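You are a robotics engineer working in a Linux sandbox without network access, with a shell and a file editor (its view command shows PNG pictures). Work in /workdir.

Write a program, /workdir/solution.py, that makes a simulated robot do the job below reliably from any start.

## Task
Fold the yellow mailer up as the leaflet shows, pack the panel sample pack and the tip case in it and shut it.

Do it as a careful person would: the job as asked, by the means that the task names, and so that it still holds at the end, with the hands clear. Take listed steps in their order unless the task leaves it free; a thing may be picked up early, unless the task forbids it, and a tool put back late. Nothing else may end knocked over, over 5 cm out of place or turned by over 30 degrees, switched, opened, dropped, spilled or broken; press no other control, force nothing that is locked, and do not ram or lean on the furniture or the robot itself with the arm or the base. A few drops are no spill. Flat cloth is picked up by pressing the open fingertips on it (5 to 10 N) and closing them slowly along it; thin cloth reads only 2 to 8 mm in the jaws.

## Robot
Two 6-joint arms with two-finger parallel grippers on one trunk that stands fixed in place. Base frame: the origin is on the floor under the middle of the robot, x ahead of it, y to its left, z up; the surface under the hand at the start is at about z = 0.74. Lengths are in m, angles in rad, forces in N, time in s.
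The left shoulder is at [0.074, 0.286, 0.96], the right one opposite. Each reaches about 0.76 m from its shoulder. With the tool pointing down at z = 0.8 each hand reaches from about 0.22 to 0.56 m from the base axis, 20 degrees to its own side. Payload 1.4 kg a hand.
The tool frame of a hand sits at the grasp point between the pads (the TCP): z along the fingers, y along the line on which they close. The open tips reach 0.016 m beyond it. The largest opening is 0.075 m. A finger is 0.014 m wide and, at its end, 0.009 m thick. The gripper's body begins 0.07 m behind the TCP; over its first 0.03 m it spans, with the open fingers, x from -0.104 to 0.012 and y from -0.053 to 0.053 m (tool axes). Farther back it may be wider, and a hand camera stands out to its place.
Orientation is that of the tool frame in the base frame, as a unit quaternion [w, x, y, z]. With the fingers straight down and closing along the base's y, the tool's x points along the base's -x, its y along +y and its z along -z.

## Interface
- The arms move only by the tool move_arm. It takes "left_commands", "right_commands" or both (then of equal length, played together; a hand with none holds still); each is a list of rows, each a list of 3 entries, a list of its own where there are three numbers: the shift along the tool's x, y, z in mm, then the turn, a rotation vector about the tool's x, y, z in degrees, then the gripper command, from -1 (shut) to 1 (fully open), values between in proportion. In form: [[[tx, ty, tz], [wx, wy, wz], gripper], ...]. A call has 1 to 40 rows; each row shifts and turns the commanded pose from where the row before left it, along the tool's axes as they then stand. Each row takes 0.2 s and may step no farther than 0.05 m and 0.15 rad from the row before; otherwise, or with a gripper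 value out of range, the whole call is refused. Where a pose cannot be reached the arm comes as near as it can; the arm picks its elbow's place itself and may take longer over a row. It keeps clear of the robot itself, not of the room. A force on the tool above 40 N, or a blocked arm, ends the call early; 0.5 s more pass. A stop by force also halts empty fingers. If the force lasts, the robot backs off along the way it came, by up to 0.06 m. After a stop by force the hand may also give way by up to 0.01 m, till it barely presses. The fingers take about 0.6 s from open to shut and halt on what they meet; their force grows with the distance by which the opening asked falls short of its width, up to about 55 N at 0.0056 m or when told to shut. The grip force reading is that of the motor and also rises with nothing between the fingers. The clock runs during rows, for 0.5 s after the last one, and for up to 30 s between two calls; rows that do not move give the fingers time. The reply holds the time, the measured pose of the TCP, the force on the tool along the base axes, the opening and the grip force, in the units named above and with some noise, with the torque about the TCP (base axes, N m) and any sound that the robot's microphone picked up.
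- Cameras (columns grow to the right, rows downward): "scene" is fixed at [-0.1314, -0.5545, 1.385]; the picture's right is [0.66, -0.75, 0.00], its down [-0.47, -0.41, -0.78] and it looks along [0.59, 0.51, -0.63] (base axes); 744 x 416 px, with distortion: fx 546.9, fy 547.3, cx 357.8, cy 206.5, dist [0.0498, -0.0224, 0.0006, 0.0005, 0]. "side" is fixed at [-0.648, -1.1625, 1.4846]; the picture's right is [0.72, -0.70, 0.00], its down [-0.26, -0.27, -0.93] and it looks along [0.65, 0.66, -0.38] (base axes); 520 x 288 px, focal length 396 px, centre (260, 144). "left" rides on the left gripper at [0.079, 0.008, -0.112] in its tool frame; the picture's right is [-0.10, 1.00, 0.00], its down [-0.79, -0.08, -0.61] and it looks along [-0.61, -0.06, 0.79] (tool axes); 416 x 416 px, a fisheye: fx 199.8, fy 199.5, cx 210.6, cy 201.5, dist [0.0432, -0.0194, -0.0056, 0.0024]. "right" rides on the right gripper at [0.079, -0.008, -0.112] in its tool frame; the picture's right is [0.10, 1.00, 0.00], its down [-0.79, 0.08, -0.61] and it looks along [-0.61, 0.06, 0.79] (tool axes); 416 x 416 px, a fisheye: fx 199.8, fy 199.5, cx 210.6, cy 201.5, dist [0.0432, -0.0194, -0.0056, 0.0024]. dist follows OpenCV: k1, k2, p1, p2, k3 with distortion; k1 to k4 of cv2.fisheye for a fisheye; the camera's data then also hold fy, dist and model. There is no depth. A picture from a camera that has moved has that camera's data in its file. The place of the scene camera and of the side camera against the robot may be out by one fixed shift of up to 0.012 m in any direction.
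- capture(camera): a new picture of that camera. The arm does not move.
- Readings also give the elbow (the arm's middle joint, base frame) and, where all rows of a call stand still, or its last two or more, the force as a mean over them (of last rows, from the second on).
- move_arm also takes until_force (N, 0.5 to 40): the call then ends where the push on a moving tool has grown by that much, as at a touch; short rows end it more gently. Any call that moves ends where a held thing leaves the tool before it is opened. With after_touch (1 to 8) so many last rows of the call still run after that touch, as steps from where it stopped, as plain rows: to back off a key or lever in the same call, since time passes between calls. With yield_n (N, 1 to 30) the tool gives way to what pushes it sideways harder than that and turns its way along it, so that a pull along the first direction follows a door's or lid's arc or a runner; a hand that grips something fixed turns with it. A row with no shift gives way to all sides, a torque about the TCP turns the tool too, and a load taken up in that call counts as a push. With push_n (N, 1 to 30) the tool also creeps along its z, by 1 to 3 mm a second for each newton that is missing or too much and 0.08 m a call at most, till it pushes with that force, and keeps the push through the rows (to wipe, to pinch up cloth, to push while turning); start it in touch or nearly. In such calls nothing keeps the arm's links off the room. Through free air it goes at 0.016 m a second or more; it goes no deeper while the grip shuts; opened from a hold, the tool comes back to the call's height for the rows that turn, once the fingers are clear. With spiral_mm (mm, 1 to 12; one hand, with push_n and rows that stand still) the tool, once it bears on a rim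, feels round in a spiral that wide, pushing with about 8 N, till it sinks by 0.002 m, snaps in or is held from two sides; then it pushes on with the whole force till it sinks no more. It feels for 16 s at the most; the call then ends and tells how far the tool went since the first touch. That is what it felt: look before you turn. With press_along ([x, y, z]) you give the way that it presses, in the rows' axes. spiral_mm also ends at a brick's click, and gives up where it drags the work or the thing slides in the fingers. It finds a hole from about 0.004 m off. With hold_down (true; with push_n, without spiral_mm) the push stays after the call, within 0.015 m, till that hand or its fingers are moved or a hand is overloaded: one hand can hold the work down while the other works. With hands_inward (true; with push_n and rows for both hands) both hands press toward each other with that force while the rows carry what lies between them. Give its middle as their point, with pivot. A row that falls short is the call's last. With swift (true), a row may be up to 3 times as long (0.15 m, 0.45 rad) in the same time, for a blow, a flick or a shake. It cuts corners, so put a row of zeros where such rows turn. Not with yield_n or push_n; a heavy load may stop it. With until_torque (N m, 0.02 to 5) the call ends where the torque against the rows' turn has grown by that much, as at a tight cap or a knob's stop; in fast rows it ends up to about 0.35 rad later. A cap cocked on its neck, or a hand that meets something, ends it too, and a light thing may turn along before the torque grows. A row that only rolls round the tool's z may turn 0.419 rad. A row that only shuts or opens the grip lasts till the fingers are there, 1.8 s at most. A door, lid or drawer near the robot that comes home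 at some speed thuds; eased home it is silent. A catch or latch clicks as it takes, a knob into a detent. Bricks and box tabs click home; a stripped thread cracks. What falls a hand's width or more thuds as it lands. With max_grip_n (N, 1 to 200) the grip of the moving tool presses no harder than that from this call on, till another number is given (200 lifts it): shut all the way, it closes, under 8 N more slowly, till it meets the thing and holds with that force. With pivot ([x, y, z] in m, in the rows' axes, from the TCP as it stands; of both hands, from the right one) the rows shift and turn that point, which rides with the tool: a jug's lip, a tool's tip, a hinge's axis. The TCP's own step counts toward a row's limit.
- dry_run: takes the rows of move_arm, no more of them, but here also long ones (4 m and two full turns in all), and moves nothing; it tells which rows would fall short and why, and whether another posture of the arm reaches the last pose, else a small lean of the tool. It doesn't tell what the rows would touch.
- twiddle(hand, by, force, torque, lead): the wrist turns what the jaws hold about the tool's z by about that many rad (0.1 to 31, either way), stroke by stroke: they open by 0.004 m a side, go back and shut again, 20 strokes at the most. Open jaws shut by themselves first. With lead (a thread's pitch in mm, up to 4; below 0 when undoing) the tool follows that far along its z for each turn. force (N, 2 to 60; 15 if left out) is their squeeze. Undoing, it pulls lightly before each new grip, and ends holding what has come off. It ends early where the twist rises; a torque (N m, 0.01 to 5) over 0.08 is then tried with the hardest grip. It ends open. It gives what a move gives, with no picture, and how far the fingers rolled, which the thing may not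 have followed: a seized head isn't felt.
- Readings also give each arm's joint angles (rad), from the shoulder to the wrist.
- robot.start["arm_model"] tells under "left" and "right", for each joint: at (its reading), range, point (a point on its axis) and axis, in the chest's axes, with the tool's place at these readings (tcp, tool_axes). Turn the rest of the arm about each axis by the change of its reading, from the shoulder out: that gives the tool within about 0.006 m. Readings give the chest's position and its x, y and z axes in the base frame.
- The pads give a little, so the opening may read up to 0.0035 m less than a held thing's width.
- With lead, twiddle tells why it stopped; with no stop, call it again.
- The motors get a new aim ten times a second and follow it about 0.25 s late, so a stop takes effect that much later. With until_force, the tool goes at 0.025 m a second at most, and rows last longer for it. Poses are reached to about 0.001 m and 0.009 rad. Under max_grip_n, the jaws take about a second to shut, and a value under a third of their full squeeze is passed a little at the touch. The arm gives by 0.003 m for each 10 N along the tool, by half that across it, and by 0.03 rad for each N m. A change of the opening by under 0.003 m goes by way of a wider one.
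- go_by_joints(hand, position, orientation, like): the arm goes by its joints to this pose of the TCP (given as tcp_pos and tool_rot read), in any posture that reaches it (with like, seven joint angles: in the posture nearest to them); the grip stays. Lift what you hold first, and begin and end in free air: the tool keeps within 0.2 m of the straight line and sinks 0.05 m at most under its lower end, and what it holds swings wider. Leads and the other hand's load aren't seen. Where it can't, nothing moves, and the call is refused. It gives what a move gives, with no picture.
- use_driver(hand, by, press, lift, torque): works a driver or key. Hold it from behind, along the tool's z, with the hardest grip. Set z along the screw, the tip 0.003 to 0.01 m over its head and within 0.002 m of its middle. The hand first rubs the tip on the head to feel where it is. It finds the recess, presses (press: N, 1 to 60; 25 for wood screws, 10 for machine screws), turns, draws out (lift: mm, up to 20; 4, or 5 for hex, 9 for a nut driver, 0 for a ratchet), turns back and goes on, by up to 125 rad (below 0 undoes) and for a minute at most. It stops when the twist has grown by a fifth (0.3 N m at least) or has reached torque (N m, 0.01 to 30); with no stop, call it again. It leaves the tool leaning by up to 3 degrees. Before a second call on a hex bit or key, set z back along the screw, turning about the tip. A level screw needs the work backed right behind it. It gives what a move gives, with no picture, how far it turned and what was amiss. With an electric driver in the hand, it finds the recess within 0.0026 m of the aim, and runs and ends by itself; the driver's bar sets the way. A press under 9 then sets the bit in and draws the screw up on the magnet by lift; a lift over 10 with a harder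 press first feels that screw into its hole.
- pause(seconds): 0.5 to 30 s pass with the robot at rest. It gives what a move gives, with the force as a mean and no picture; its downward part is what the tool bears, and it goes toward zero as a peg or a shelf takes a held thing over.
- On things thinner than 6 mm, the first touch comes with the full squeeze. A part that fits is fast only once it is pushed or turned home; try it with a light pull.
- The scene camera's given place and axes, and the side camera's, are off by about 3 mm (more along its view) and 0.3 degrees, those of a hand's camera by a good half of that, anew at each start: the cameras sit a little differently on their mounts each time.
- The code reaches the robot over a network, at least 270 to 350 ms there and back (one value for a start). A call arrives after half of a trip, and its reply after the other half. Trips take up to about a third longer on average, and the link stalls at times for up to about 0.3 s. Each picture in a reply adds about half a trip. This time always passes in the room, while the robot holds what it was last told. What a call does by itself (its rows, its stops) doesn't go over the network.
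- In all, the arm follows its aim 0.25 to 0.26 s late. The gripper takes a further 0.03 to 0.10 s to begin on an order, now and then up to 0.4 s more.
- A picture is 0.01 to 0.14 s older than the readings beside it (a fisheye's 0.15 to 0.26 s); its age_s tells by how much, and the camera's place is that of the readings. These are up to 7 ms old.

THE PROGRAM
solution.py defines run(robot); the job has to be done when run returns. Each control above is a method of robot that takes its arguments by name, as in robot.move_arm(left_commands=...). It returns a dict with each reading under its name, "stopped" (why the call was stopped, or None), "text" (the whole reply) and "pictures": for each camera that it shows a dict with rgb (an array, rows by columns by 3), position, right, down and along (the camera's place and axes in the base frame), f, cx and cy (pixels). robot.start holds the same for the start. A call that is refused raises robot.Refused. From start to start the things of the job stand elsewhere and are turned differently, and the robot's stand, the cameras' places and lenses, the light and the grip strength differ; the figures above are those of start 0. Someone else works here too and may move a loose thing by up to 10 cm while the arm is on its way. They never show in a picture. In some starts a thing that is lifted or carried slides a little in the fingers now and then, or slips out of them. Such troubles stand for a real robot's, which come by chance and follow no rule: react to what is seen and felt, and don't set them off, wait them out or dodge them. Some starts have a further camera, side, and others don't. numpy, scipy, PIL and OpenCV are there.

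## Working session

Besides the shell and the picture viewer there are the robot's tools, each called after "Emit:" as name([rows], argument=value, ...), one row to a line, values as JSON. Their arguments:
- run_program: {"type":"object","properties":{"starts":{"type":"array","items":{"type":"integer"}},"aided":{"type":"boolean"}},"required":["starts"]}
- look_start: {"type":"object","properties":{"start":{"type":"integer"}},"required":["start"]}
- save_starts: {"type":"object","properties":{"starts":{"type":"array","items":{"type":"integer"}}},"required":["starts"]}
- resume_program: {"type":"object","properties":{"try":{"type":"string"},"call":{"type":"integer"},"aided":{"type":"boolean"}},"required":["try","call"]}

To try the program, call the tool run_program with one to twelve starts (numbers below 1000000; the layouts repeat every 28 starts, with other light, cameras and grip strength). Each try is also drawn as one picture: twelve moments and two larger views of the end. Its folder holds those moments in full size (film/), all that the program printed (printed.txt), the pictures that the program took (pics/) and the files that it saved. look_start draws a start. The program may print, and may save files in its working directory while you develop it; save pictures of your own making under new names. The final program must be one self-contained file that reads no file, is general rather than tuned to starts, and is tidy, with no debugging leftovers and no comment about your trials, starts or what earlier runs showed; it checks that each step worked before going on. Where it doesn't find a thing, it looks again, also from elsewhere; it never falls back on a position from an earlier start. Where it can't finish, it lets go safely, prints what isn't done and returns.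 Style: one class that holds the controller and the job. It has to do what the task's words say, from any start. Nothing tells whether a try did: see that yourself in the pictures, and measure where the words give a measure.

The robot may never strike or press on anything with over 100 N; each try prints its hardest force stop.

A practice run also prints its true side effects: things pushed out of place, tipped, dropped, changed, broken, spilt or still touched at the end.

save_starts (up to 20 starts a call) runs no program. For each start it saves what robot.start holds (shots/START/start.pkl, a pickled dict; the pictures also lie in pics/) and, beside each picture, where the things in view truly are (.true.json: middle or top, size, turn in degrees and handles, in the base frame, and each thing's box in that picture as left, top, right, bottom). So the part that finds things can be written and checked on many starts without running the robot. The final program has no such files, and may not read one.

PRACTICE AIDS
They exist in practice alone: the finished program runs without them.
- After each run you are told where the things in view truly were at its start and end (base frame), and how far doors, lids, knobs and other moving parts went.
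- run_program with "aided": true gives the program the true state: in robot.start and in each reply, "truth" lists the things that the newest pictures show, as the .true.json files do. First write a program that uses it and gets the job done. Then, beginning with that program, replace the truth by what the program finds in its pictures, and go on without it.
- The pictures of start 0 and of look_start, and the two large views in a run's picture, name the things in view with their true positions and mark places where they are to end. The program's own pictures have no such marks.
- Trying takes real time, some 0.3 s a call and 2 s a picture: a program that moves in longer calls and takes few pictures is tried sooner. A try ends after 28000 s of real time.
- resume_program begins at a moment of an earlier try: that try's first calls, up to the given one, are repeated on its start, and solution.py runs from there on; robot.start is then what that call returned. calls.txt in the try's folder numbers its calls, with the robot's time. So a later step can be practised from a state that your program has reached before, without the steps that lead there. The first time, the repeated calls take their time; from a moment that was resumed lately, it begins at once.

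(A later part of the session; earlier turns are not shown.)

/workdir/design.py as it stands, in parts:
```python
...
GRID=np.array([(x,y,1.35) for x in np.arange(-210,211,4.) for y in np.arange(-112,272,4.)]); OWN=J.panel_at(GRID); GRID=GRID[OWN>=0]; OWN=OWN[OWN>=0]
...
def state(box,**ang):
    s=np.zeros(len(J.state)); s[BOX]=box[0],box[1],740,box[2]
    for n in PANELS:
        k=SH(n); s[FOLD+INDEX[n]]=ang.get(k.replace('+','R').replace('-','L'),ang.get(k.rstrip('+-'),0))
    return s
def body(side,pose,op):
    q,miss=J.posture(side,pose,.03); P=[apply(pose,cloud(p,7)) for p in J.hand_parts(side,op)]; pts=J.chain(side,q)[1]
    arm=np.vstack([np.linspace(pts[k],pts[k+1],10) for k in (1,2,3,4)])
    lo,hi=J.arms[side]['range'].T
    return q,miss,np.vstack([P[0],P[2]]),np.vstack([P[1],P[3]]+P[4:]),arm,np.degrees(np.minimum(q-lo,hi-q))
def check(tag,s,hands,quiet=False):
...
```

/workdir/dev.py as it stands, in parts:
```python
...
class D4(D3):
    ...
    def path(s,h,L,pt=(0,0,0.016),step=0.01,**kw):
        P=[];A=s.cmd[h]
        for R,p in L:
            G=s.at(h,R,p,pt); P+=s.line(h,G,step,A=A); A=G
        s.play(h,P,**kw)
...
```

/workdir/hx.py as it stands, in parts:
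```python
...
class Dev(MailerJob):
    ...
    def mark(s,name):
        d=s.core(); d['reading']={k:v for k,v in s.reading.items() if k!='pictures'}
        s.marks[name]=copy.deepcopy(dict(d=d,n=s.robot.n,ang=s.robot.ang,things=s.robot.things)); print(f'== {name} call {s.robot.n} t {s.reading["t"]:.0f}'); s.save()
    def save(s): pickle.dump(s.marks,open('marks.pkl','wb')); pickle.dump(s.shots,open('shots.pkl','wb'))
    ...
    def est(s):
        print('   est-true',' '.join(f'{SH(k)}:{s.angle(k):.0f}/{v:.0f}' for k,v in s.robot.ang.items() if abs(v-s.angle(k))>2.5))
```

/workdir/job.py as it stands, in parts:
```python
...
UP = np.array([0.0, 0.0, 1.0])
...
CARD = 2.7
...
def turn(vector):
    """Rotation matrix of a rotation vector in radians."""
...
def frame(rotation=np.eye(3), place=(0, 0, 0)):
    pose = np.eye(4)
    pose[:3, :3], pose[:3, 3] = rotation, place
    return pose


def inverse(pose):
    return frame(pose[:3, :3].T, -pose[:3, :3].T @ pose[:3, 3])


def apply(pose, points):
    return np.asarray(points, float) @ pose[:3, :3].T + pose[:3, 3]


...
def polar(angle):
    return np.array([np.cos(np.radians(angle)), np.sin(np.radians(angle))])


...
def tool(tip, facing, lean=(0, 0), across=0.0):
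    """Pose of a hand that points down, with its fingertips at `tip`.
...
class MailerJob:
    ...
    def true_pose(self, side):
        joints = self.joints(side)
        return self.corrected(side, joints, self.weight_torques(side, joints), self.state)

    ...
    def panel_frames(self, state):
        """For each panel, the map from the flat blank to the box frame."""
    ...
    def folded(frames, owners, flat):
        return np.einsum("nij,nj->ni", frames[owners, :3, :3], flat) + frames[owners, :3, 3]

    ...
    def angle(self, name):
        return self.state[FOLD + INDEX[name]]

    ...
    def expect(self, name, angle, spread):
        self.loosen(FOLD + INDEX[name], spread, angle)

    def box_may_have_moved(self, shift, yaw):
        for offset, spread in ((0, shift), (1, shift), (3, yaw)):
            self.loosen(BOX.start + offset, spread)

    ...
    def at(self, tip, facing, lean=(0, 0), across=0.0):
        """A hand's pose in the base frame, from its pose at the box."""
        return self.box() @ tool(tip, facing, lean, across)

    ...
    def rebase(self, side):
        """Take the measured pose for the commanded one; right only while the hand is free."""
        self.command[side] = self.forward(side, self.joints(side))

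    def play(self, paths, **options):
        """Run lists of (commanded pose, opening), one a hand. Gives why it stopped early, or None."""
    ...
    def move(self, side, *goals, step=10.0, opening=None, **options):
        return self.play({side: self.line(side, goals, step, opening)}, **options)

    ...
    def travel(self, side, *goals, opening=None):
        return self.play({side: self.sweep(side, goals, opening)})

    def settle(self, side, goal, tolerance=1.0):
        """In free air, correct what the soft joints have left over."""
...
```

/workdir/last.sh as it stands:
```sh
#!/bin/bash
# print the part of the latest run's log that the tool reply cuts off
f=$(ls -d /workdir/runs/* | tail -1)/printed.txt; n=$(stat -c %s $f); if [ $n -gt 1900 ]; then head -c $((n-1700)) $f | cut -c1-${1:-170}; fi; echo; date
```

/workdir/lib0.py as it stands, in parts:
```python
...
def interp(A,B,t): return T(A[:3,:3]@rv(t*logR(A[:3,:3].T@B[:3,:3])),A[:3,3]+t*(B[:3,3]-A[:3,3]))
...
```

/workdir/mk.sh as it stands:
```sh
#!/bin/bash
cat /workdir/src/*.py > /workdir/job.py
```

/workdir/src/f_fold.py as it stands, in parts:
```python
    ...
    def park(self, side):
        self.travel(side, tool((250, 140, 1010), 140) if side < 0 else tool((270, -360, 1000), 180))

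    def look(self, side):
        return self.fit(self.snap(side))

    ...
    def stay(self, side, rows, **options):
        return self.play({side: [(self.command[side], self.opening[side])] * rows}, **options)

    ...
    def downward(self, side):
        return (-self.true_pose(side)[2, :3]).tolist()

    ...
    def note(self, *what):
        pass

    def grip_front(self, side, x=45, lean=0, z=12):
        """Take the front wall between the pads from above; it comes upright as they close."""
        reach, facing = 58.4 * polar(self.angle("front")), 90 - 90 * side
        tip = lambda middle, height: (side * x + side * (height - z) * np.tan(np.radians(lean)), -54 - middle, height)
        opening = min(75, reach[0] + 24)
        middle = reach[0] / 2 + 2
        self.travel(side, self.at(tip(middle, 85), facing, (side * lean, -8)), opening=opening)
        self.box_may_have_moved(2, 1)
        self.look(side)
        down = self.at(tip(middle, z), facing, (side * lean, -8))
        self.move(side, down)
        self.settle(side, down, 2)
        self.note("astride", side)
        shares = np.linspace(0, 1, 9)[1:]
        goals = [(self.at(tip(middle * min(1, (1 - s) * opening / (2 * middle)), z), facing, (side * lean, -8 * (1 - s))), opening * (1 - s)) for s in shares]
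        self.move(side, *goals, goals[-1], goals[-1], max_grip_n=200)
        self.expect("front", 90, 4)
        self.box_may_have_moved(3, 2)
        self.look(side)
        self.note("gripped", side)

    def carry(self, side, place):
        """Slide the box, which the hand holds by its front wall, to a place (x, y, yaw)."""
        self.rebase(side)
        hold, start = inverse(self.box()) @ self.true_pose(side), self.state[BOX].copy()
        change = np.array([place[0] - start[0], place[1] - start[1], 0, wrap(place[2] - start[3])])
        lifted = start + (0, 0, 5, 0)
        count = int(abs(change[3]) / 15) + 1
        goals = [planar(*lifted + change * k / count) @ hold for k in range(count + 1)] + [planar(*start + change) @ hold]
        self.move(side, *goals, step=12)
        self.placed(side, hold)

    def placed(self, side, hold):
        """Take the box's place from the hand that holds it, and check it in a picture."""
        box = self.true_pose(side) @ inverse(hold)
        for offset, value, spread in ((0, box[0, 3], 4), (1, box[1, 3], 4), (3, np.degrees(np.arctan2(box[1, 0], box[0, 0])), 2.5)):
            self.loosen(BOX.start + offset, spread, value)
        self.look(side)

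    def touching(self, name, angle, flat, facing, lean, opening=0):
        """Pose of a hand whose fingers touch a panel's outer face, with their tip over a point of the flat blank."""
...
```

Emit:
resume_program(try="041_start24", call=94, aided=true)

```text
start 24: the program ran to its end; ended at 273 s after 62 calls; force stops 0; side effects: sb box left inner is still touched; picture: runs/043_start24/film.png
truly, at the start (base frame, m): yellow mailer middle [0.398, -0.156, 0.741], turned -148.0 degrees; panel sample pack middle [0.55, 0.115, 0.749], turned 170.0 degrees; yellow mailer inside top [0.4, -0.159, 0.743], turned -148.0 degrees; tip case middle [0.737, -0.101, 0.748], turned 7.0 degrees; yellow mailer right back ear middle [0.35, -0.283, 0.741], turned to 0.0 degrees (shut 90.0, open 0.0); yellow mailer right outer wall middle [0.299, -0.219, 0.741], turned to -0.0 degrees (shut 90.0, open 0.0); yellow mailer right wall top middle [0.271, -0.236, 0.741], turned to 0.0 degrees (shut 90.0, open 0.0); yellow mailer right inner wall middle [0.243, -0.253, 0.741], turned to 0.0 degrees (shut 90.0, open 0.0); yellow mailer right lid wing middle [0.404, -0.349, 0.741], turned to 0.0 degrees (shut 90.0, open 0.0); yellow mailer back wall middle [0.443, -0.226, 0.741], turned to -0.0 degrees (shut 90.0, open 0.0); yellow mailer left front ear middle [0.446, -0.028, 0.741], turned to -0.0 degrees (shut 90.0, open 0.0); yellow mailer lid middle [0.487, -0.295, 0.741], turned to -0.0 degrees (shut 90.0, open 0.0); yellow mailer right front ear middle [0.263, -0.144, 0.741], turned to -0.0 degrees (shut 90.0, open 0.0); yellow mailer front wall middle [0.354, -0.085, 0.741], turned to 0.0 degrees (shut 90.0, open 0.0); brake nut middle [0.223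, -0.407, 0.747], turned -135.0 degrees; driver card middle [0.297, -0.46, 0.76], turned -130.0 degrees
truly, at the end (base frame, m): yellow mailer middle [0.37, -0.125, 0.742], turned -104.0 degrees; panel sample pack middle [0.55, 0.115, 0.749], turned 170.0 degrees; yellow mailer inside top [0.374, -0.126, 0.743], turned -104.0 degrees; tip case middle [0.737, -0.101, 0.748], turned 7.0 degrees; yellow mailer left inner wall middle [0.415, 0.052, 0.741], turned to 0.6 degrees (shut 90.0, open 0.0); yellow mailer left wall top middle [0.407, 0.021, 0.742], turned to -0.4 degrees (shut 90.0, open 0.0); yellow mailer left outer wall middle [0.399, -0.011, 0.742], turned to -0.5 degrees (shut 90.0, open 0.0); yellow mailer left front ear middle [0.327, -0.002, 0.763], turned to -1.1 degrees (shut 90.0, open 0.0); yellow mailer left back ear middle [0.475, -0.04, 0.752], turned to 1.3 degrees (shut 90.0, open 0.0); yellow mailer right lid wing middle [0.501, -0.26, 0.779], turned to 1.2 degrees (shut 90.0, open 0.0); yellow mailer right back ear middle [0.422, -0.25, 0.752], turned to 1.0 degrees (shut 90.0, open 0.0); yellow mailer right inner wall middle [0.325, -0.303, 0.742], turned to -0.0 degrees (shut 90.0, open 0.0); yellow mailer right wall top middle [0.333, -0.272, 0.742], turned to 0.0 degrees (shut 90.0, open 0.0); yellow mailer right outer wall middle [0.341, -0.24, 0.742], turned to 0.2 degrees (shut 90.0, open 0.0); yellow mailer left lid wing middle [0.549, -0.069, 0.779], turned to 1.3 degrees (shut 90.0, open 0.0); yellow mailer front wall middle [0.3, -0.108, 0.764], turned to 51.2 degrees (shut 90.0, open 0.0)
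truly, parts that move: yellow mailer right back ear turns from 90 (shut) to 0 (open) degrees: 0 at the start, 0 to 0 on the way, 0 at the end; yellow mailer right outer wall turns from 90 (shut) to 0 (open) degrees: -0 at the start, -0 to -0 on the way, -0 at the end; yellow mailer right wall top turns from 90 (shut) to 0 (open) degrees: 0 at the start, 0 to 0 on the way, 0 at the end; yellow mailer right inner wall turns from 90 (shut) to 0 (open) degrees: 0 at the start, 0 to 0 on the way, 0 at the end; yellow mailer right lid wing turns from 90 (shut) to 0 (open) degrees: 0 at the start, 0 to 0 on the way, 0 at the end; yellow mailer back wall turns from 90 (shut) to 0 (open) degrees: -0 at the start, -0 to -0 on the way, -0 at the end; yellow mailer left front ear turns from 90 (shut) to 0 (open) degrees: -0 at the start, -0 to -0 on the way, -0 at the end; yellow mailer lid turns from 90 (shut) to 0 (open) degrees: -0 at the start, -0 to -0 on the way, -0 at the end
astride w65 g0 #99 tip[ 50 -77  20] ln[ 0 -8] F[-1 -1  0] F=40
gripped w3 g20 #102 tip[ 52 -57  28] ln[-1 -3] F[-2  1 25] dB[-4  1  0] tilt0 F=86
   est-true F:90/86
carried w2 g50 #105 tip[ 48 -55  24] ln[10  0] F[-11  -5  30] dB[-6  1  0] tilt1 o+=2 F=90
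   est-true 
== carried call 105 t 185
H w0 g37 #114 tip[-58  89   5] ln[-40   1] F[-5 -4 15] dB[-3  0  1] tilt0 
lift w2 g50 #116 tip[ 59 -37  52] ln[7 3] F[-3 -1 -3] dB[7 9 6] tilt10 B=10 F=82 be-=2 o-=2 w-=2
  H #116 tip[-56  90   5] ln[-40   0] F[-5 -2 17] dB[7 9 6] tilt10 
lift w3 g50 #118 tip[ 58  -8 100] ln[ 5 12] F[ 1 -6 -1] dB[ 6 21  8] tilt38 B=37 F=63
  H #118 tip[-56  91   5] ln[-41   0] F[-4 -2 16] dB[ 6 21  8] tilt38 
lift w3 g50 #120 tip[ 57  16 116] ln[ 6 16] F[-2 -3  0] dB[ 6 32  8] tilt53 B=52 F=53
  H #120 tip[-56  91   5] ln[-41   0] F[-4  1 18] dB[ 6 32  8] tilt53 
lift w2 g50 #122 tip[ 60 -23  79] ln[6 8] F[ 1 -1 -1] dB[ 7 15  7] tilt25 B=24 F=72
  H #122 tip[-55  90   4] ln[-41   0] F[-5 -5 17] dB[ 7 15  7] tilt25 
Hoff w2 g50 #125 tip[ 64 -26  80] ln[5 8] F[ 1 -2  1] dB[15 15  5] tilt23 B=22 F=74
down w2 g50 #127 tip[ 75 -45  26] ln[ 4 -2] F[ 0 -2 27] dB[22  8  3] tilt0 B=20 F=87
   est-true 
free #132 dB[-2 11  1] tilt20 F=52
   est-true F:47/52
== lifted call 132 t 228
H w60 g0 #139 tip[-180   -2    1] ln[-10   0] F[ 0  0 18] dB[-2  7  1] tilt0 
under w0 g35 #142 tip[103 186   3] ln[56 -1] F[10  4  7] dB[-2  7  1] tilt0 
push w0 g35 #144 tip[100 164  66] ln[55 -1] F[ 1  5 -3] dB[-3  8  1] tilt9 w+=3 B=24 o-=4 t-=3 i-=2
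push w0 g35 #146 tip[101 101 117] ln[54  0] F[ 2  5 -2] dB[-2  7  1] tilt0 B=19
push w0 g35 #148 tip[100  30 125] ln[44  0] F[1 4 0] dB[-2  7  1] tilt0 
push w0 g35 #150 tip[ 99 -29  97] ln[35  0] F[ 0  4 -1] dB[-2  7  1] tilt0 
push w0 g35 #152 tip[ 98 -57  63] ln[30  0] F[ 1 -2  1] dB[-2  7  1] tilt0 
back w0 g35 #154 tip[101 113 113] ln[54 -1] F[-3 -4  1] dB[-2  7  1] tilt0 
   est-true B:83/19 F:47/51
== B call 156 t 272
```

```bash
cd /workdir && ./last.sh
```

```text
astride w65 g0 #99 tip[ 50 -77  20] ln[ 0 -8] F[-1 -1  0] F=40
gripped w3 g20 #102 tip[ 52 -57  28] ln[-1 -3] F[-2  1 25] dB[-4  1  0] tilt0 F=86
   est-true F:90/86
carried w2 g50 #105 tip[ 48 -55  24] ln[10  0] F[-11  -5  30] dB[-6  1  0] tilt1 o+=2

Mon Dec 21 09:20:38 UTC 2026
```

```bash
cd /workdir
python3 - <<'E'
s=open('/workdir/src/f_fold.py').read()
a=s.index('    def grip_front'); b=s.index('    def carry')
s=s[:a]+'''    def grip_front(self, side, x=50, lean=0, z=24):
        """Take the front wall between the pads from above; it comes upright as they close."""
        start, facing = min(self.angle("front"), 85), 90 - 90 * side

        def astride(angle, slack):
            out, up = 58.4 * polar(angle)
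            height, opening = z - 58.4 + max(up, 40), out + CARD + slack
            tip = (side * (x + (height - z) * np.tan(np.radians(lean))), -54 - out / 2, height)
            return self.at(tip, facing, (side * lean, 0)), min(opening, 75)

        down, opening = astride(start, 22)
        self.travel(side, frame(place=(0, 0, 30)) @ down @ frame(place=(0, 0, -50)), opening=opening)
        self.box_may_have_moved(2, 1)
        self.look(side)
        self.move(side, down)
        self.settle(side, down, 2)
        self.note("astride", side)
        self.move(side, astride(start, 10), *[astride(angle, 0) for angle in np.linspace(start, 88, 8)], astride(90, 7), astride(90, 7))
        self.settle(side, astride(90, 7)[0], 2)
        self.play({side: [(self.command[side], 0)] * 3}, max_grip_n=200)
        self.expect("front", 90, 4)
        self.box_may_have_moved(3, 2)
        self.look(side)
        self.note("gripped", side)

    def release_front(self, side):
        """Open the hand so that the front wall springs back clear of the fingers, and lift it off."""
        self.rebase(side)
        pose, out = self.true_pose(side), -self.box()[:3, 1]
        self.move(side, (pose, 12), (frame(place=out * 6) @ pose, 40), (frame(place=out * 22) @ pose, 72), step=6)
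        self.rebase(side)
        self.move(side, frame(place=UP * 30) @ self.true_pose(side) @ frame(place=(0, 0, -45)), step=15)

'''+s[b:]
open('/workdir/src/f_fold.py','w').write(s)
E
./mk.sh
cat > d3.py <<'E'
from design import *
for box in ((350,-140,-105),(320,-140,-105),(320,-120,-95),(330,-120,-115)):
  print(box)
  for b,l,hl in ((0,0,10),(70,15,10),(95,22,10),(95,22,5)):
    y,z=polar(b)*108; u=polar(90-l)*24
    s=state(box,B=b,F=90-b+l); 
    # card model with the lid flat on the table
    J.state=s; B=J.box(); T=frame(place=(0,54,0))@frame(turn((-np.radians(b),0,0)))@frame(place=(0,-54,0))
    card=apply(B@T,J.folded(J.panel_frames(s),OWN,GRID)); card=card[card[:,2]>750] if b else card[:1]
    H=tool((-60,95,3),180,(-38,hl)); q,miss,fing,rest,arm,mar=body(-1,B@H,0)
    check('b%d Hcard%.0f'%(b,cKDTree(card).query(np.vstack([fing,rest]))[0].min()),state(box),{1:(tool((50,54-y+u[0],z+u[1]),0,(0,l)),0),-1:(H,0)})
E
python3 d3.py
```

```text
(350, -140, -105)
b0 Hcard151 | r miss0 j2:46 roll-40 card74(F) z75 plate66 wall275 | l miss16 j3:29 roll-64 card33(w-) z34 plate254 wall586 | hands62
b70 Hcard25 | r miss0 j3:16 roll-55 card168(floor) z170 plate163 wall357 | l miss16 j3:29 roll-64 card33(w-) z34 plate254 wall586 | hands34
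b95 Hcard1 | r miss0 j3:-1 roll-61 card169(B) z171 plate223 wall403 | l miss16 j3:29 roll-64 card33(w-) z34 plate254 wall586 | hands39
b95 Hcard1 | r miss0 j3:-1 roll-61 card169(B) z171 plate223 wall403 | l miss0 j2:24 roll-63 card35(be-) z35 plate244 wall581 | hands29
(320, -140, -105)
b0 Hcard151 | r miss0 j2:40 roll-36 card74(F) z75 plate36 wall245 | l miss0 j3:26 roll-63 card33(w-) z34 plate224 wall556 | hands62
b70 Hcard25 | r miss0 j3:20 roll-53 card168(floor) z170 plate133 wall328 | l miss0 j3:26 roll-63 card33(w-) z34 plate224 wall556 | hands34
b95 Hcard1 | r miss0 j3:5 roll-60 card169(B) z171 plate193 wall373 | l miss0 j3:26 roll-63 card33(w-) z34 plate224 wall556 | hands28
b95 Hcard1 | r miss0 j3:5 roll-60 card169(B) z171 plate193 wall373 | l miss0 j3:42 roll-61 card35(be-) z35 plate214 wall551 | hands28
(320, -120, -95)
b0 Hcard151 | r miss0 j2:42 roll-44 card74(F) z75 plate43 wall258 | l miss0 j3:50 roll-54 card33(w-) z34 plate220 wall572 | hands62
b70 Hcard25 | r miss0 j3:17 roll-59 card168(floor) z170 plate144 wall364 | l miss0 j3:50 roll-54 card33(w-) z34 plate220 wall572 | hands34
b95 Hcard1 | r miss0 j3:1 roll-65 card169(B) z171 plate205 wall425 | l miss0 j3:50 roll-54 card33(w-) z34 plate220 wall572 | hands24
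b95 Hcard1 | r miss0 j3:1 roll-65 card169(B) z171 plate205 wall425 | l miss0 j4:54 roll-52 card35(be-) z35 plate210 wall564 | hands24
(330, -120, -115)
b0 Hcard151 | r miss0 j2:47 roll-23 card74(F) z75 plate42 wall287 | l miss25 j3:21 roll-76 card33(w-) z34 plate236 wall580 | hands62
b70 Hcard25 | r miss0 j3:21 roll-42 card168(floor) z170 plate134 wall342 | l miss25 j3:21 roll-76 card33(w-) z34 plate236 wall580 | hands34
b95 Hcard1 | r miss0 j3:8 roll-51 card169(B) z171 plate189 wall372 | l miss25 j3:21 roll-76 card33(w-) z34 plate236 wall580 | hands40
b95 Hcard1 | r miss0 j3:8 roll-51 card169(B) z171 plate189 wall372 | l miss10 j3:18 roll-75 card35(be-) z35 plate226 wall577 | hands37
```

```bash
cd /workdir && cat >> src/f_fold.py <<'E'

    def crease_back(self, side, most=90):
        """One hand pins the back wall while the other, which holds the front wall, swings the floor up."""
        self.hold(-side, (-side * 60, 96), 90 + 90 * side, (-side * 38, 7), 15)
        self.note("H", -side)
        self.rebase(side)
        hold = inverse(self.box()) @ self.true_pose(side)

        def swung(angle):
            out, up = 108 * polar(angle)
            lean = frame(turn((-np.radians(angle / 7.5), 0, 0)), (0, 54 - out, up))
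            return self.box() @ lean @ frame(place=(0, 54, 0)) @ hold

        self.move(side, *[swung(angle) for angle in np.linspace(0, most, 12)[1:]], step=8)
        self.note("top", side)
        self.move(side, *[swung(angle) for angle in np.linspace(most, 48, 5)[1:]])
        self.rebase(-side)
        self.move(-side, self.true_pose(-side) @ frame(place=(0, 0, -20)), self.at((-side * 150, 120, 110), 90 + 90 * side, (-side * 30, 0)))
        self.park(-side)
        self.note("Hoff", side)
        self.move(side, *[swung(angle) for angle in np.linspace(48, 1, 6)[1:]])
        self.expect("back", 42, 8)
        self.placed(side, hold)
        self.note("down", side)

    def overfold_back(self, side, most=155):
        self.hold(-side, (-side * 182, 0), 90 + 90 * side, (-side * 10, 0), 18, 60)
        self.note("H", -side)
        behind = lambda angle: self.touching("back", angle, (side * 96, 178), -90, (side * np.interp(angle, (70, 150), (55, 30)), 0))
        start = self.angle("back") - 6
        aside = frame(place=self.box()[:3, 0] * side * 60)
        self.travel(side, frame(place=UP * 40) @ aside @ behind(start), opening=0)
        self.move(side, aside @ behind(start), behind(start))
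        self.note("under", side)
        for part in np.array_split(np.linspace(start, most, 13)[1:], 3):
            self.move(side, *[behind(angle) for angle in part], step=8)
            self.note("push", side)
        self.move(side, *[behind(angle) for angle in np.linspace(most, 70, 8)[1:]], aside @ behind(70))
        self.expect("back", .55 * most - 2, 6)
        self.look(side)
        self.note("back")
E
./mk.sh
cat > solution.py <<'E'
import sys; sys.path.insert(0,'/workdir')
from hx import *
def run(robot):
  d=Dev(robot,'041','r2')
  try:
    d.grip_front(1); d.est()
    d.carry(1,(325,-125,-100)); d.note('carried',1); d.est(); d.mark('carried')
    d.crease_back(1); d.est()
    d.release_front(1); d.expect('front',49,5); d.box_may_have_moved(3,2); d.look(1); d.note('free'); d.est(); d.mark('lifted')
    d.overfold_back(1); d.est(); d.mark('B')
  finally: d.save()
E
```

```text
(no output)
```

Emit:
resume_program(try="041_start24", call=94, aided=true)

```text
start 24: the program ran to its end; ended at 275 s after 54 calls; force stops 0; side effects: sb box left inner is still touched; picture: runs/044_start24/film.png
truly, at the start (base frame, m): yellow mailer middle [0.398, -0.156, 0.741], turned -148.0 degrees; panel sample pack middle [0.55, 0.115, 0.749], turned 170.0 degrees; yellow mailer inside top [0.4, -0.159, 0.743], turned -148.0 degrees; tip case middle [0.737, -0.101, 0.748], turned 7.0 degrees; yellow mailer right back ear middle [0.35, -0.283, 0.741], turned to 0.0 degrees (shut 90.0, open 0.0); yellow mailer right outer wall middle [0.299, -0.219, 0.741], turned to -0.0 degrees (shut 90.0, open 0.0); yellow mailer right wall top middle [0.271, -0.236, 0.741], turned to 0.0 degrees (shut 90.0, open 0.0); yellow mailer right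 inner wall middle [0.243, -0.253, 0.741], turned to 0.0 degrees (shut 90.0, open 0.0); yellow mailer right lid wing middle [0.404, -0.349, 0.741], turned to 0.0 degrees (shut 90.0, open 0.0); yellow mailer back wall middle [0.443, -0.226, 0.741], turned to -0.0 degrees (shut 90.0, open 0.0); yellow mailer left front ear middle [0.446, -0.028, 0.741], turned to -0.0 degrees (shut 90.0, open 0.0); yellow mailer lid middle [0.487, -0.295, 0.741], turned to -0.0 degrees (shut 90.0, open 0.0); yellow mailer right front ear middle [0.263, -0.144, 0.741], turned to -0.0 degrees (shut 90.0, open 0.0); yellow mailer front wall middle [0.354, -0.085, 0.741], turned to 0.0 degrees (shut 90.0, open 0.0); brake nut middle [0.223, -0.407, 0.747], turned -135.0 degrees; driver card middle [0.297, -0.46, 0.76], turned -130.0 degrees
truly, at the end (base frame, m): yellow mailer middle [0.294, -0.106, 0.746], turned -112.0 degrees; panel sample pack middle [0.55, 0.115, 0.749], turned 170.0 degrees; yellow mailer inside top [0.298, -0.107, 0.748], turned -112.0 degrees; tip case middle [0.737, -0.101, 0.748], turned 7.0 degrees; yellow mailer left inner wall middle [0.364, 0.063, 0.738], turned to 0.8 degrees (shut 90.0, open 0.0); yellow mailer left wall top middle [0.352, 0.034, 0.739], turned to 0.3 degrees (shut 90.0, open 0.0); yellow mailer left outer wall middle [0.34, 0.003, 0.741], turned to -1.8 degrees (shut 90.0, open 0.0); yellow mailer right lid wing middle [0.388, -0.247, 0.826], turned to 15.8 degrees (shut 90.0, open 0.0); yellow mailer left front ear middle [0.267, 0.024, 0.755], turned to -0.0 degrees (shut 90.0, open 0.0); yellow mailer left back ear middle [0.407, -0.034, 0.765], turned to -0.1 degrees (shut 90.0, open 0.0); yellow mailer tuck flap middle [0.487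, -0.181, 0.864], turned to 0.0 degrees (shut 90.0, open 0.0); yellow mailer right back ear middle [0.324, -0.234, 0.772], turned to 0.2 degrees (shut 90.0, open 0.0); yellow mailer lid middle [0.428, -0.158, 0.818], turned to 0.1 degrees (shut 90.0, open 0.0); yellow mailer left lid wing middle [0.466, -0.067, 0.814], turned to -0.4 degrees (shut 90.0, open 0.0); yellow mailer front wall middle [0.225, -0.076, 0.76], turned to 47.1 degrees (shut 90.0, open 0.0); yellow mailer back wall middle [0.367, -0.135, 0.769], turned to 30.0 degrees (shut 90.0, open 0.0)
truly, parts that move: yellow mailer right back ear turns from 90 (shut) to 0 (open) degrees: 0 at the start, 0 to 0 on the way, 0 at the end; yellow mailer right outer wall turns from 90 (shut) to 0 (open) degrees: -0 at the start, -0 to -0 on the way, -0 at the end; yellow mailer right wall top turns from 90 (shut) to 0 (open) degrees: 0 at the start, 0 to 0 on the way, 0 at the end; yellow mailer right inner wall turns from 90 (shut) to 0 (open) degrees: 0 at the start, 0 to 0 on the way, 0 at the end; yellow mailer right lid wing turns from 90 (shut) to 0 (open) degrees: 0 at the start, 0 to 0 on the way, 0 at the end; yellow mailer back wall turns from 90 (shut) to 0 (open) degrees: -0 at the start, -0 to -0 on the way, -0 at the end; yellow mailer left front ear turns from 90 (shut) to 0 (open) degrees: -0 at the start, -0 to -0 on the way, -0 at the end; yellow mailer lid turns from 90 (shut) to 0 (open) degrees: -0 at the start, -0 to -0 on the way, -0 at the end
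astride w66 g0 #99 tip[ 49 -70   7] ln[0 0] F[-2 -1 -1] F=40
gripped w2 g18 #104 tip[ 50 -54  24] ln[0 0] F[-2 -1  0] dB[ 0 -1  1] tilt3 B=3 F=86
   est-true B:-0/3 F:90/86
carried w3 g17 #107 tip[ 50 -55  26] ln[ 0 -1] F[1 1 2] dB[1 1 0] tilt5 B=4 F=84
   est-true B:-0/4 F:90/84
== carried call 107 t 195
  SHORT#108 left  row 7 (row 7: the arm would meet the other arm; short by 0.017 m and 0.07 rad)
H w0 g38 #115 tip[-57  94   6] ln[-40   9] F[-4  2 15] dB[1 1 0] tilt5 
top w3 g17 #117 tip[ 53  49 131] ln[-1 14] F[ 4 -8 -3] dB[ 3 50  3] tilt80 B=74 lid=6 F=24
Hoff w2 g17 #121 tip[ 49 -15 104] ln[0 6] F[ 0  1 -2] dB[ 0 19  1] tilt48 B=44 F=48
down w2 g18 #124 tip[ 49 -54  27] ln[0 1] F[1 0 4] dB[0 1 0] tilt5 B=31 F=85
   est-true B:26/31
free #128 dB[-1  3  0] tilt0 B=30 F=48
   est-true B:27/30
== lifted call 128 t 234
H w60 g0 #136 tip[-183    0    0] ln[-10   0] F[-2 -5 18] dB[-2  3  1] tilt1 
under w0 g38 #139 tip[ 99 181   9] ln[54  0] F[ 2  5 -2] dB[-2  3  1] tilt1 w+=-2 B=23
push w0 g39 #141 tip[ 97 121 107] ln[54  0] F[ 1  5 -2] dB[-3  2  0] tilt9 w+=6 B=52 lid=2
push w0 g39 #143 tip[ 98  27 123] ln[43 -2] F[2 5 1] dB[-10 -23  -7] tilt12 w+=15 B=70 lid=5
push w0 g38 #145 tip[ 99 -55  64] ln[30  0] F[2 1 2] dB[-20 -45 -14] tilt12 w+=29 B=42 o-=2
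back #148 dB[-19 -45 -13] tilt6 w+=16 B=30 o-=-2
   est-true w+:-0/16 B:83/30 F:50/47
== B call 148 t 274
```

```bash
cd /workdir && ./last.sh
```

```text
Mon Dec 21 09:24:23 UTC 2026
```

```bash
cd /workdir
python3 - <<'E'
s=open('/workdir/src/f_fold.py').read()
a=s.index('    def crease_back')
s=s[:a]+'''    def crease_back(self, side, most=152):
        """One hand pins the back wall while the other, which holds the front wall, shuts the blank like a book."""
        facing = 90 + 90 * side
        aside = self.at((-side * 150, 100, 130), facing, (-side * 30, 0))
        self.travel(-side, aside, opening=0)
        self.hold(-side, (-side * 60, 90), facing, (-side * 38, 5), 15)
        self.note("H", -side)
        self.rebase(side)
        hold = inverse(self.box()) @ self.true_pose(side)

        def swung(angle):
            out, up = (108 - np.interp(angle, (20, 60), (0, 5))) * polar(angle)
            lean = frame(turn((-np.radians(min(angle / 7.5, 10)), 0, 0)), (0, 54 - out, up))
            return self.box() @ lean @ frame(place=(0, 54, 0)) @ hold

        def swing(start, end, **options):
            self.move(side, *[swung(angle) for angle in np.linspace(start, end, int(abs(end - start) / 8) + 2)[1:]], step=8, **options)
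            self.note("swing%d" % end, side)

        swing(0, 70)
        self.rebase(-side)
        self.move(-side, self.true_pose(-side) @ frame(place=(0, 0, -20)), aside)
        self.park(-side)
        self.note("Hoff", side)
        for a, b in ((70, 90), (90, 110), (110, 130), (130, most), (most, 120), (120, 90), (90, 60), (60, 30), (30, 1)):
            swing(a, b)
        self.expect("back", .55 * most - 2, 8)
        self.placed(side, hold)
'''
s=s.replace('''max_grip_n=200)
        self.expect("front", 90, 4)''','''max_grip_n=200)
        self.stay(side, 7, push_n=3, press_along=self.downward(side))
        self.expect("front", 90, 4)''')
open('/workdir/src/f_fold.py','w').write(s)
E
./mk.sh
cat > solution.py <<'E'
import sys; sys.path.insert(0,'/workdir')
from hx import *
def run(robot):
  d=Dev(robot,'041','r2')
  try:
    d.grip_front(1); d.est()
    d.carry(1,(325,-135,-100)); d.note('carried',1); d.est(); d.mark('carried')
    d.crease_back(1); d.est(); d.mark('booked')
    d.release_front(1); d.expect('front',49,5); d.box_may_have_moved(3,2); d.look(1); d.note('free'); d.est(); d.mark('B')
  finally: d.save()
E
```

```text
(no output)
```

Emit:
resume_program(try="041_start24", call=94, aided=true)

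```text
start 24: the program ran to its end; ended at 257 s after 52 calls; force stops 0; side effects: none; picture: runs/045_start24/film.png
truly, at the start (base frame, m): yellow mailer middle [0.398, -0.156, 0.741], turned -148.0 degrees; panel sample pack middle [0.55, 0.115, 0.749], turned 170.0 degrees; yellow mailer inside top [0.4, -0.159, 0.743], turned -148.0 degrees; tip case middle [0.737, -0.101, 0.748], turned 7.0 degrees; yellow mailer right back ear middle [0.35, -0.283, 0.741], turned to 0.0 degrees (shut 90.0, open 0.0); yellow mailer right outer wall middle [0.299, -0.219, 0.741], turned to -0.0 degrees (shut 90.0, open 0.0); yellow mailer right wall top middle [0.271, -0.236, 0.741], turned to 0.0 degrees (shut 90.0, open 0.0); yellow mailer right inner wall middle [0.243, -0.253, 0.741], turned to 0.0 degrees (shut 90.0, open 0.0); yellow mailer right lid wing middle [0.404, -0.349, 0.741], turned to 0.0 degrees (shut 90.0, open 0.0); yellow mailer back wall middle [0.443, -0.226, 0.741], turned to -0.0 degrees (shut 90.0, open 0.0); yellow mailer left front ear middle [0.446, -0.028, 0.741], turned to -0.0 degrees (shut 90.0, open 0.0); yellow mailer lid middle [0.487, -0.295, 0.741], turned to -0.0 degrees (shut 90.0, open 0.0); yellow mailer right front ear middle [0.263, -0.144, 0.741], turned to -0.0 degrees (shut 90.0, open 0.0); yellow mailer front wall middle [0.354, -0.085, 0.741], turned to 0.0 degrees (shut 90.0, open 0.0); brake nut middle [0.223, -0.407, 0.747], turned -135.0 degrees; driver card middle [0.297, -0.46, 0.76], turned -130.0 degrees
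truly, at the end (base frame, m): yellow mailer middle [0.344, -0.138, 0.741], turned -97.0 degrees; panel sample pack middle [0.55, 0.115, 0.749], turned 170.0 degrees; yellow mailer inside top [0.348, -0.138, 0.743], turned -97.0 degrees; tip case middle [0.768, -0.098, 0.748], turned 15.0 degrees; yellow mailer front wall middle [0.273, -0.129, 0.764], turned to 50.6 degrees (shut 90.0, open 0.0); yellow mailer right front ear middle [0.259, -0.236, 0.763], turned to 0.0 degrees (shut 90.0, open 0.0); yellow mailer right outer wall middle [0.329, -0.255, 0.742], turned to 0.5 degrees (shut 90.0, open 0.0); yellow mailer right wall top middle [0.325, -0.287, 0.742], turned to -0.1 degrees (shut 90.0, open 0.0); yellow mailer left front ear middle [0.287, -0.021, 0.763], turned to -0.0 degrees (shut 90.0, open 0.0); yellow mailer right inner wall middle [0.321, -0.319, 0.742], turned to -0.1 degrees (shut 90.0, open 0.0); yellow mailer back wall middle [0.425, -0.148, 0.754], turned to 24.3 degrees (shut 90.0, open 0.0); yellow mailer right back ear middle [0.409, -0.256, 0.753], turned to 0.4 degrees (shut 90.0, open 0.0); yellow mailer left outer wall middle [0.36, -0.021, 0.742], turned to 0.5 degrees (shut 90.0, open 0.0); yellow mailer left wall top middle [0.364, 0.012, 0.742], turned to -0.0 degrees (shut 90.0, open 0.0); brake disc middle [0.127, -0.361, 0.744], turned -135.0 degrees; yellow mailer left back ear middle [0.437, -0.04, 0.754], turned to 1.2 degrees (shut 90.0, open 0.0)
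truly, parts that move: yellow mailer right back ear turns from 90 (shut) to 0 (open) degrees: 0 at the start, 0 to 0 on the way, 0 at the end; yellow mailer right outer wall turns from 90 (shut) to 0 (open) degrees: -0 at the start, -0 to -0 on the way, -0 at the end; yellow mailer right wall top turns from 90 (shut) to 0 (open) degrees: 0 at the start, 0 to 0 on the way, 0 at the end; yellow mailer right inner wall turns from 90 (shut) to 0 (open) degrees: 0 at the start, 0 to 0 on the way, 0 at the end; yellow mailer right lid wing turns from 90 (shut) to 0 (open) degrees: 0 at the start, 0 to 0 on the way, 0 at the end; yellow mailer back wall turns from 90 (shut) to 0 (open) degrees: -0 at the start, -0 to -0 on the way, -0 at the end; yellow mailer left front ear turns from 90 (shut) to 0 (open) degrees: -0 at the start, -0 to -0 on the way, -0 at the end; yellow mailer lid turns from 90 (shut) to 0 (open) degrees: -0 at the start, -0 to -0 on the way, -0 at the end
astride w66 g0 #99 tip[ 49 -69   7] ln[0 0] F[ 0 -1  1] F=40
gripped w2 g17 #105 tip[ 50 -54  19] ln[0 0] F[ 2 -1  2] dB[ 0 -1  1] tilt1 F=89
   est-true 
carried w3 g17 #108 tip[ 50 -55  19] ln[ 0 -1] F[0 0 3] dB[1 2 0] tilt1 
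   est-true 
== carried call 108 t 198
H w0 g38 #118 tip[-58  87   4] ln[-40   7] F[-6  1 16] dB[0 1 1] tilt1 
swing70 w3 g17 #120 tip[ 53  15 115] ln[-1 11] F[ 3 -5 -2] dB[ 3 34  3] tilt62 B=62 F=38
Hoff w2 g17 #123 tip[ 48  19 114] ln[ 0 10] F[ 1 -2 -1] dB[-6 52  3] tilt47 B=39 F=53
swing90 w2 g17 #125 tip[ 45  55 120] ln[ 0 10] F[ 1 -4 -1] dB[-8 88  2] tilt47 B=38
swing110 w2 g17 #127 tip[ 44  92 113] ln[ 0 10] F[ 2 -5 -1] dB[-10 126   2] tilt45 F=54
swing130 w2 g17 #129 tip[ 46 121  95] ln[ 0 10] F[ 2 -5  0] dB[ -8 157   3] tilt42 F=58
swing152 w3 g17 #131 tip[ 50 134  68] ln[ 0 13] F[ 2 -9  3] dB[ -4 174   2] tilt28 B=28 F=75
swing120 w2 g16 #133 tip[ 46 110 103] ln[ 0 10] F[-3  4  0] dB[ -6 149   3] tilt38 B=31 F=62
swing90 w2 g17 #135 tip[ 46  58 118] ln[ 0 10] F[-3  3 -1] dB[-5 95  3] tilt41 F=59
swing60 w2 g16 #137 tip[ 47   5 105] ln[0 8] F[-3  3  0] dB[-5 44  3] tilt39 
swing30 w2 g16 #139 tip[ 50 -36  71] ln[0 4] F[-2  3  0] dB[-3  9  3] tilt29 B=29 F=64
swing1 w3 g17 #141 tip[ 49 -53  21] ln[0 0] F[-1  2  1] dB[-3  1  3] tilt2 B=25 F=88
   est-true B:75/25
== booked call 142 t 250
free #146 B=24 F=51
   est-true B:75/24
== B call 146 t 256
```

```bash
cd /workdir && ./last.sh
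```

```text
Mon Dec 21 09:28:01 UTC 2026
```

```bash
cd /workdir && python3 - <<'E'
s=open('/workdir/src/f_fold.py').read()
a=s.index('        swing(0, 70)')
s=s[:a]+'''        swing(0, 88)
        press = dict(push_n=8, press_along=self.downward(side))
        self.stay(side, 5, hold_down=True, **press)
        self.note("pressed", side)
        self.rebase(-side)
        self.move(-side, self.true_pose(-side) @ frame(place=(0, 0, -20)), aside)
        self.park(-side)
        self.note("Hoff", side)
        swing(88, 110, **press)
        swing(110, 128, **press)
        swing(128, most)
        swing(most, 125)
        swing(125, 90, **press)
        swing(90, 60, **press)
        swing(60, 30)
        swing(30, 4)
        self.expect("back", .55 * most - 2, 8)
        self.placed(side, hold)
'''
open('/workdir/src/f_fold.py','w').write(s)
E
./mk.sh
cat > solution.py <<'E'
import sys; sys.path.insert(0,'/workdir')
from hx import *
def run(robot):
  d=Dev(robot,'045','carried')
  try:
    d.crease_back(1); d.est(); d.mark('booked')
    d.release_front(1); d.expect('front',49,5); d.box_may_have_moved(3,2); d.look(1); d.note('free'); d.est(); d.mark('B')
  finally: d.save()
E
```

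```text
(no output)
```

Emit:
resume_program(try="045_start24", call=108, aided=true)

```text
start 24: the program ran to its end; ended at 256 s after 36 calls; force stops 1, the hardest at 40 N; side effects: none; picture: runs/046_start24/film.png
truly, at the start (base frame, m): yellow mailer middle [0.398, -0.156, 0.741], turned -148.0 degrees; panel sample pack middle [0.55, 0.115, 0.749], turned 170.0 degrees; yellow mailer inside top [0.4, -0.159, 0.743], turned -148.0 degrees; tip case middle [0.737, -0.101, 0.748], turned 7.0 degrees; yellow mailer right back ear middle [0.35, -0.283, 0.741], turned to 0.0 degrees (shut 90.0, open 0.0); yellow mailer right outer wall middle [0.299, -0.219, 0.741], turned to -0.0 degrees (shut 90.0, open 0.0); yellow mailer right wall top middle [0.271, -0.236, 0.741], turned to 0.0 degrees (shut 90.0, open 0.0); yellow mailer right inner wall middle [0.243, -0.253, 0.741], turned to 0.0 degrees (shut 90.0, open 0.0); yellow mailer right lid wing middle [0.404, -0.349, 0.741], turned to 0.0 degrees (shut 90.0, open 0.0); yellow mailer back wall middle [0.443, -0.226, 0.741], turned to -0.0 degrees (shut 90.0, open 0.0); yellow mailer left front ear middle [0.446, -0.028, 0.741], turned to -0.0 degrees (shut 90.0, open 0.0); yellow mailer lid middle [0.487, -0.295, 0.741], turned to -0.0 degrees (shut 90.0, open 0.0); yellow mailer right front ear middle [0.263, -0.144, 0.741], turned to -0.0 degrees (shut 90.0, open 0.0); yellow mailer front wall middle [0.354, -0.085, 0.741], turned to 0.0 degrees (shut 90.0, open 0.0); brake nut middle [0.223, -0.407, 0.747], turned -135.0 degrees; driver card middle [0.297, -0.46, 0.76], turned -130.0 degrees
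truly, at the end (base frame, m): yellow mailer middle [0.338, -0.14, 0.742], turned -99.0 degrees; panel sample pack middle [0.55, 0.115, 0.749], turned 170.0 degrees; yellow mailer inside top [0.342, -0.141, 0.743], turned -99.0 degrees; tip case middle [0.75, -0.1, 0.748], turned 9.0 degrees; yellow mailer front wall middle [0.267, -0.129, 0.765], turned to 53.4 degrees (shut 90.0, open 0.0); yellow mailer right front ear middle [0.251, -0.236, 0.764], turned to 0.0 degrees (shut 90.0, open 0.0); yellow mailer right outer wall middle [0.32, -0.257, 0.742], turned to 0.8 degrees (shut 90.0, open 0.0); yellow mailer right wall top middle [0.315, -0.289, 0.742], turned to -0.1 degrees (shut 90.0, open 0.0); yellow mailer left front ear middle [0.285, -0.022, 0.764], turned to -0.0 degrees (shut 90.0, open 0.0); yellow mailer right inner wall middle [0.31, -0.321, 0.743], turned to -0.1 degrees (shut 90.0, open 0.0); yellow mailer back wall middle [0.416, -0.152, 0.757], turned to 31.3 degrees (shut 90.0, open 0.0); yellow mailer right back ear middle [0.398, -0.259, 0.756], turned to 0.8 degrees (shut 90.0, open 0.0); yellow mailer left outer wall middle [0.356, -0.023, 0.742], turned to 0.3 degrees (shut 90.0, open 0.0); yellow mailer left wall top middle [0.361, 0.009, 0.742], turned to -0.0 degrees (shut 90.0, open 0.0); yellow mailer lid middle [0.486, -0.163, 0.799], turned to -0.2 degrees (shut 90.0, open 0.0); yellow mailer right lid wing middle [0.471, -0.261, 0.8], turned to 0.9 degrees (shut 90.0, open 0.0)
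truly, parts that move: yellow mailer right back ear turns from 90 (shut) to 0 (open) degrees: 0 at the start, 0 to 0 on the way, 0 at the end; yellow mailer right outer wall turns from 90 (shut) to 0 (open) degrees: -0 at the start, -0 to -0 on the way, -0 at the end; yellow mailer right wall top turns from 90 (shut) to 0 (open) degrees: 0 at the start, 0 to 0 on the way, 0 at the end; yellow mailer right inner wall turns from 90 (shut) to 0 (open) degrees: 0 at the start, 0 to 0 on the way, 0 at the end; yellow mailer right lid wing turns from 90 (shut) to 0 (open) degrees: 0 at the start, 0 to 0 on the way, 0 at the end; yellow mailer back wall turns from 90 (shut) to 0 (open) degrees: -0 at the start, -0 to -0 on the way, -0 at the end; yellow mailer left front ear turns from 90 (shut) to 0 (open) degrees: -0 at the start, -0 to -0 on the way, -0 at the end; yellow mailer lid turns from 90 (shut) to 0 (open) degrees: -0 at the start, -0 to -0 on the way, -0 at the end
H w0 g39 #116 tip[-59  89   4] ln[-39   7] F[-5  0 16] dB[0 1 0] tilt1 
swing88 w3 g17 #118 tip[ 55  40 122] ln[-1 13] F[ 4 -6 -1] dB[ 4 45  3] tilt75 B=74 F=29
pressed w3 g18 #120 tip[ 57  36 119] ln[-1 14] F[ 1 -2  6] dB[ 4 42  3] tilt72 B=72 F=33
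Hoff w3 g17 #123 tip[ 57  31 117] ln[-1 15] F[ 1 -4  8] dB[ 4 41  2] tilt69 B=68 F=38
swing110 w3 g16 #125 tip[49 88 95] ln[ 0 11] F[ 1 -5  0] dB[ -5 123   1] tilt45 B=44 F=55
swing128 w3 g16 #127 tip[ 49 115  62] ln[ 0 11] F[ 2 -5  2] dB[ -3 159   0] tilt24 B=32 F=77
swing152 w3 g17 #129 tip[ 48 143  28] ln[-1 11] F[ 3 -7  3] dB[ -5 193   1] tilt6 F=95
swing125 w3 g17 #131 tip[ 48 122  61] ln[0 9] F[-2  6 -1] dB[ -4 168   2] tilt23 F=77
swing90 w3 g17 #133 tip[48 67 47] ln[-1  9] F[-2  5 -1] dB[ -5 117   2] tilt15 F=84
swing60 w3 g18 #135 tip[47 26 15] ln[-1  5] F[-1  3 19] dB[-6 80  2] tilt0 F=94
  STOP#136 stopped in row 4 (right hand): the force on the tool passed its limit at 40 N (the readings are from after the
swing30 w2 g17 #137 tip[48 26 12] ln[-1  2] F[-3  2  6] dB[-6 80  2] tilt0 F=91
swing4 w2 g17 #139 tip[ 52 -54  25] ln[0 1] F[0 2 0] dB[-1  0  1] tilt7 F=83
   est-true B:74/32 F:89/83
== booked call 140 t 250
free #144 F=53
   est-true B:73/31
== B call 144 t 255
```

```bash
cd /workdir && ./last.sh
```

```text
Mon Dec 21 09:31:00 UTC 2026
```

```bash
cd /workdir
python3 - <<'E'
s=open('/workdir/src/f_fold.py').read()
a=s.index('        def swung(angle):')
s=s[:a]+'''        def swung(angle, lean=None):
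            out, up = (108 - np.interp(angle, (20, 60), (0, 5))) * polar(angle)
            lean = min(angle / 7.5, 10) if lean is None else lean
            return self.box() @ frame(turn((-np.radians(lean), 0, 0)), (0, 54 - out, up)) @ frame(place=(0, 54, 0)) @ hold

        def swing(start, end, leans=None, **options):
            angles = np.linspace(start, end, int(abs(end - start) / 8) + 2)[1:]
            self.move(side, *[swung(a, leans and np.interp(a, (end, start), leans)) for a in angles], step=8, **options)
            self.note("swing%d %s" % (end, apply(inverse(self.box()) @ self.true_pose(side) @ inverse(hold), (0, -54, 0)).round()), side)

        swing(0, 106)
        press = lambda: dict(push_n=10, press_along=self.downward(side))
        self.stay(side, 4, hold_down=True, **press())
        self.note("pressed", side)
        self.rebase(-side)
        self.move(-side, frame(place=self.box()[:3, 1] * 8) @ self.true_pose(-side) @ frame(place=(0, 0, -20)), aside)
        self.park(-side)
        self.note("Hoff", side)
        swing(106, 128, **press())
        swing(128, most)
        swing(most, 115)
        self.stay(side, 5, **press())
        swing(115, 85, (-5, 10), **press())
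        swing(85, 55, (-20, -5), **press())
        swing(55, 30, (-10, -20))
        swing(30, 8, (0, -10))
        self.expect("back", .55 * most - 2, 8)
        self.placed(side, hold)
'''
s=s.replace("(-side * 60, 90), facing, (-side * 38, 5), 15","(-side * 60, 95), facing, (-side * 38, 8), 18")
open('/workdir/src/f_fold.py','w').write(s)
E
./mk.sh
```

```text
(no output)
```

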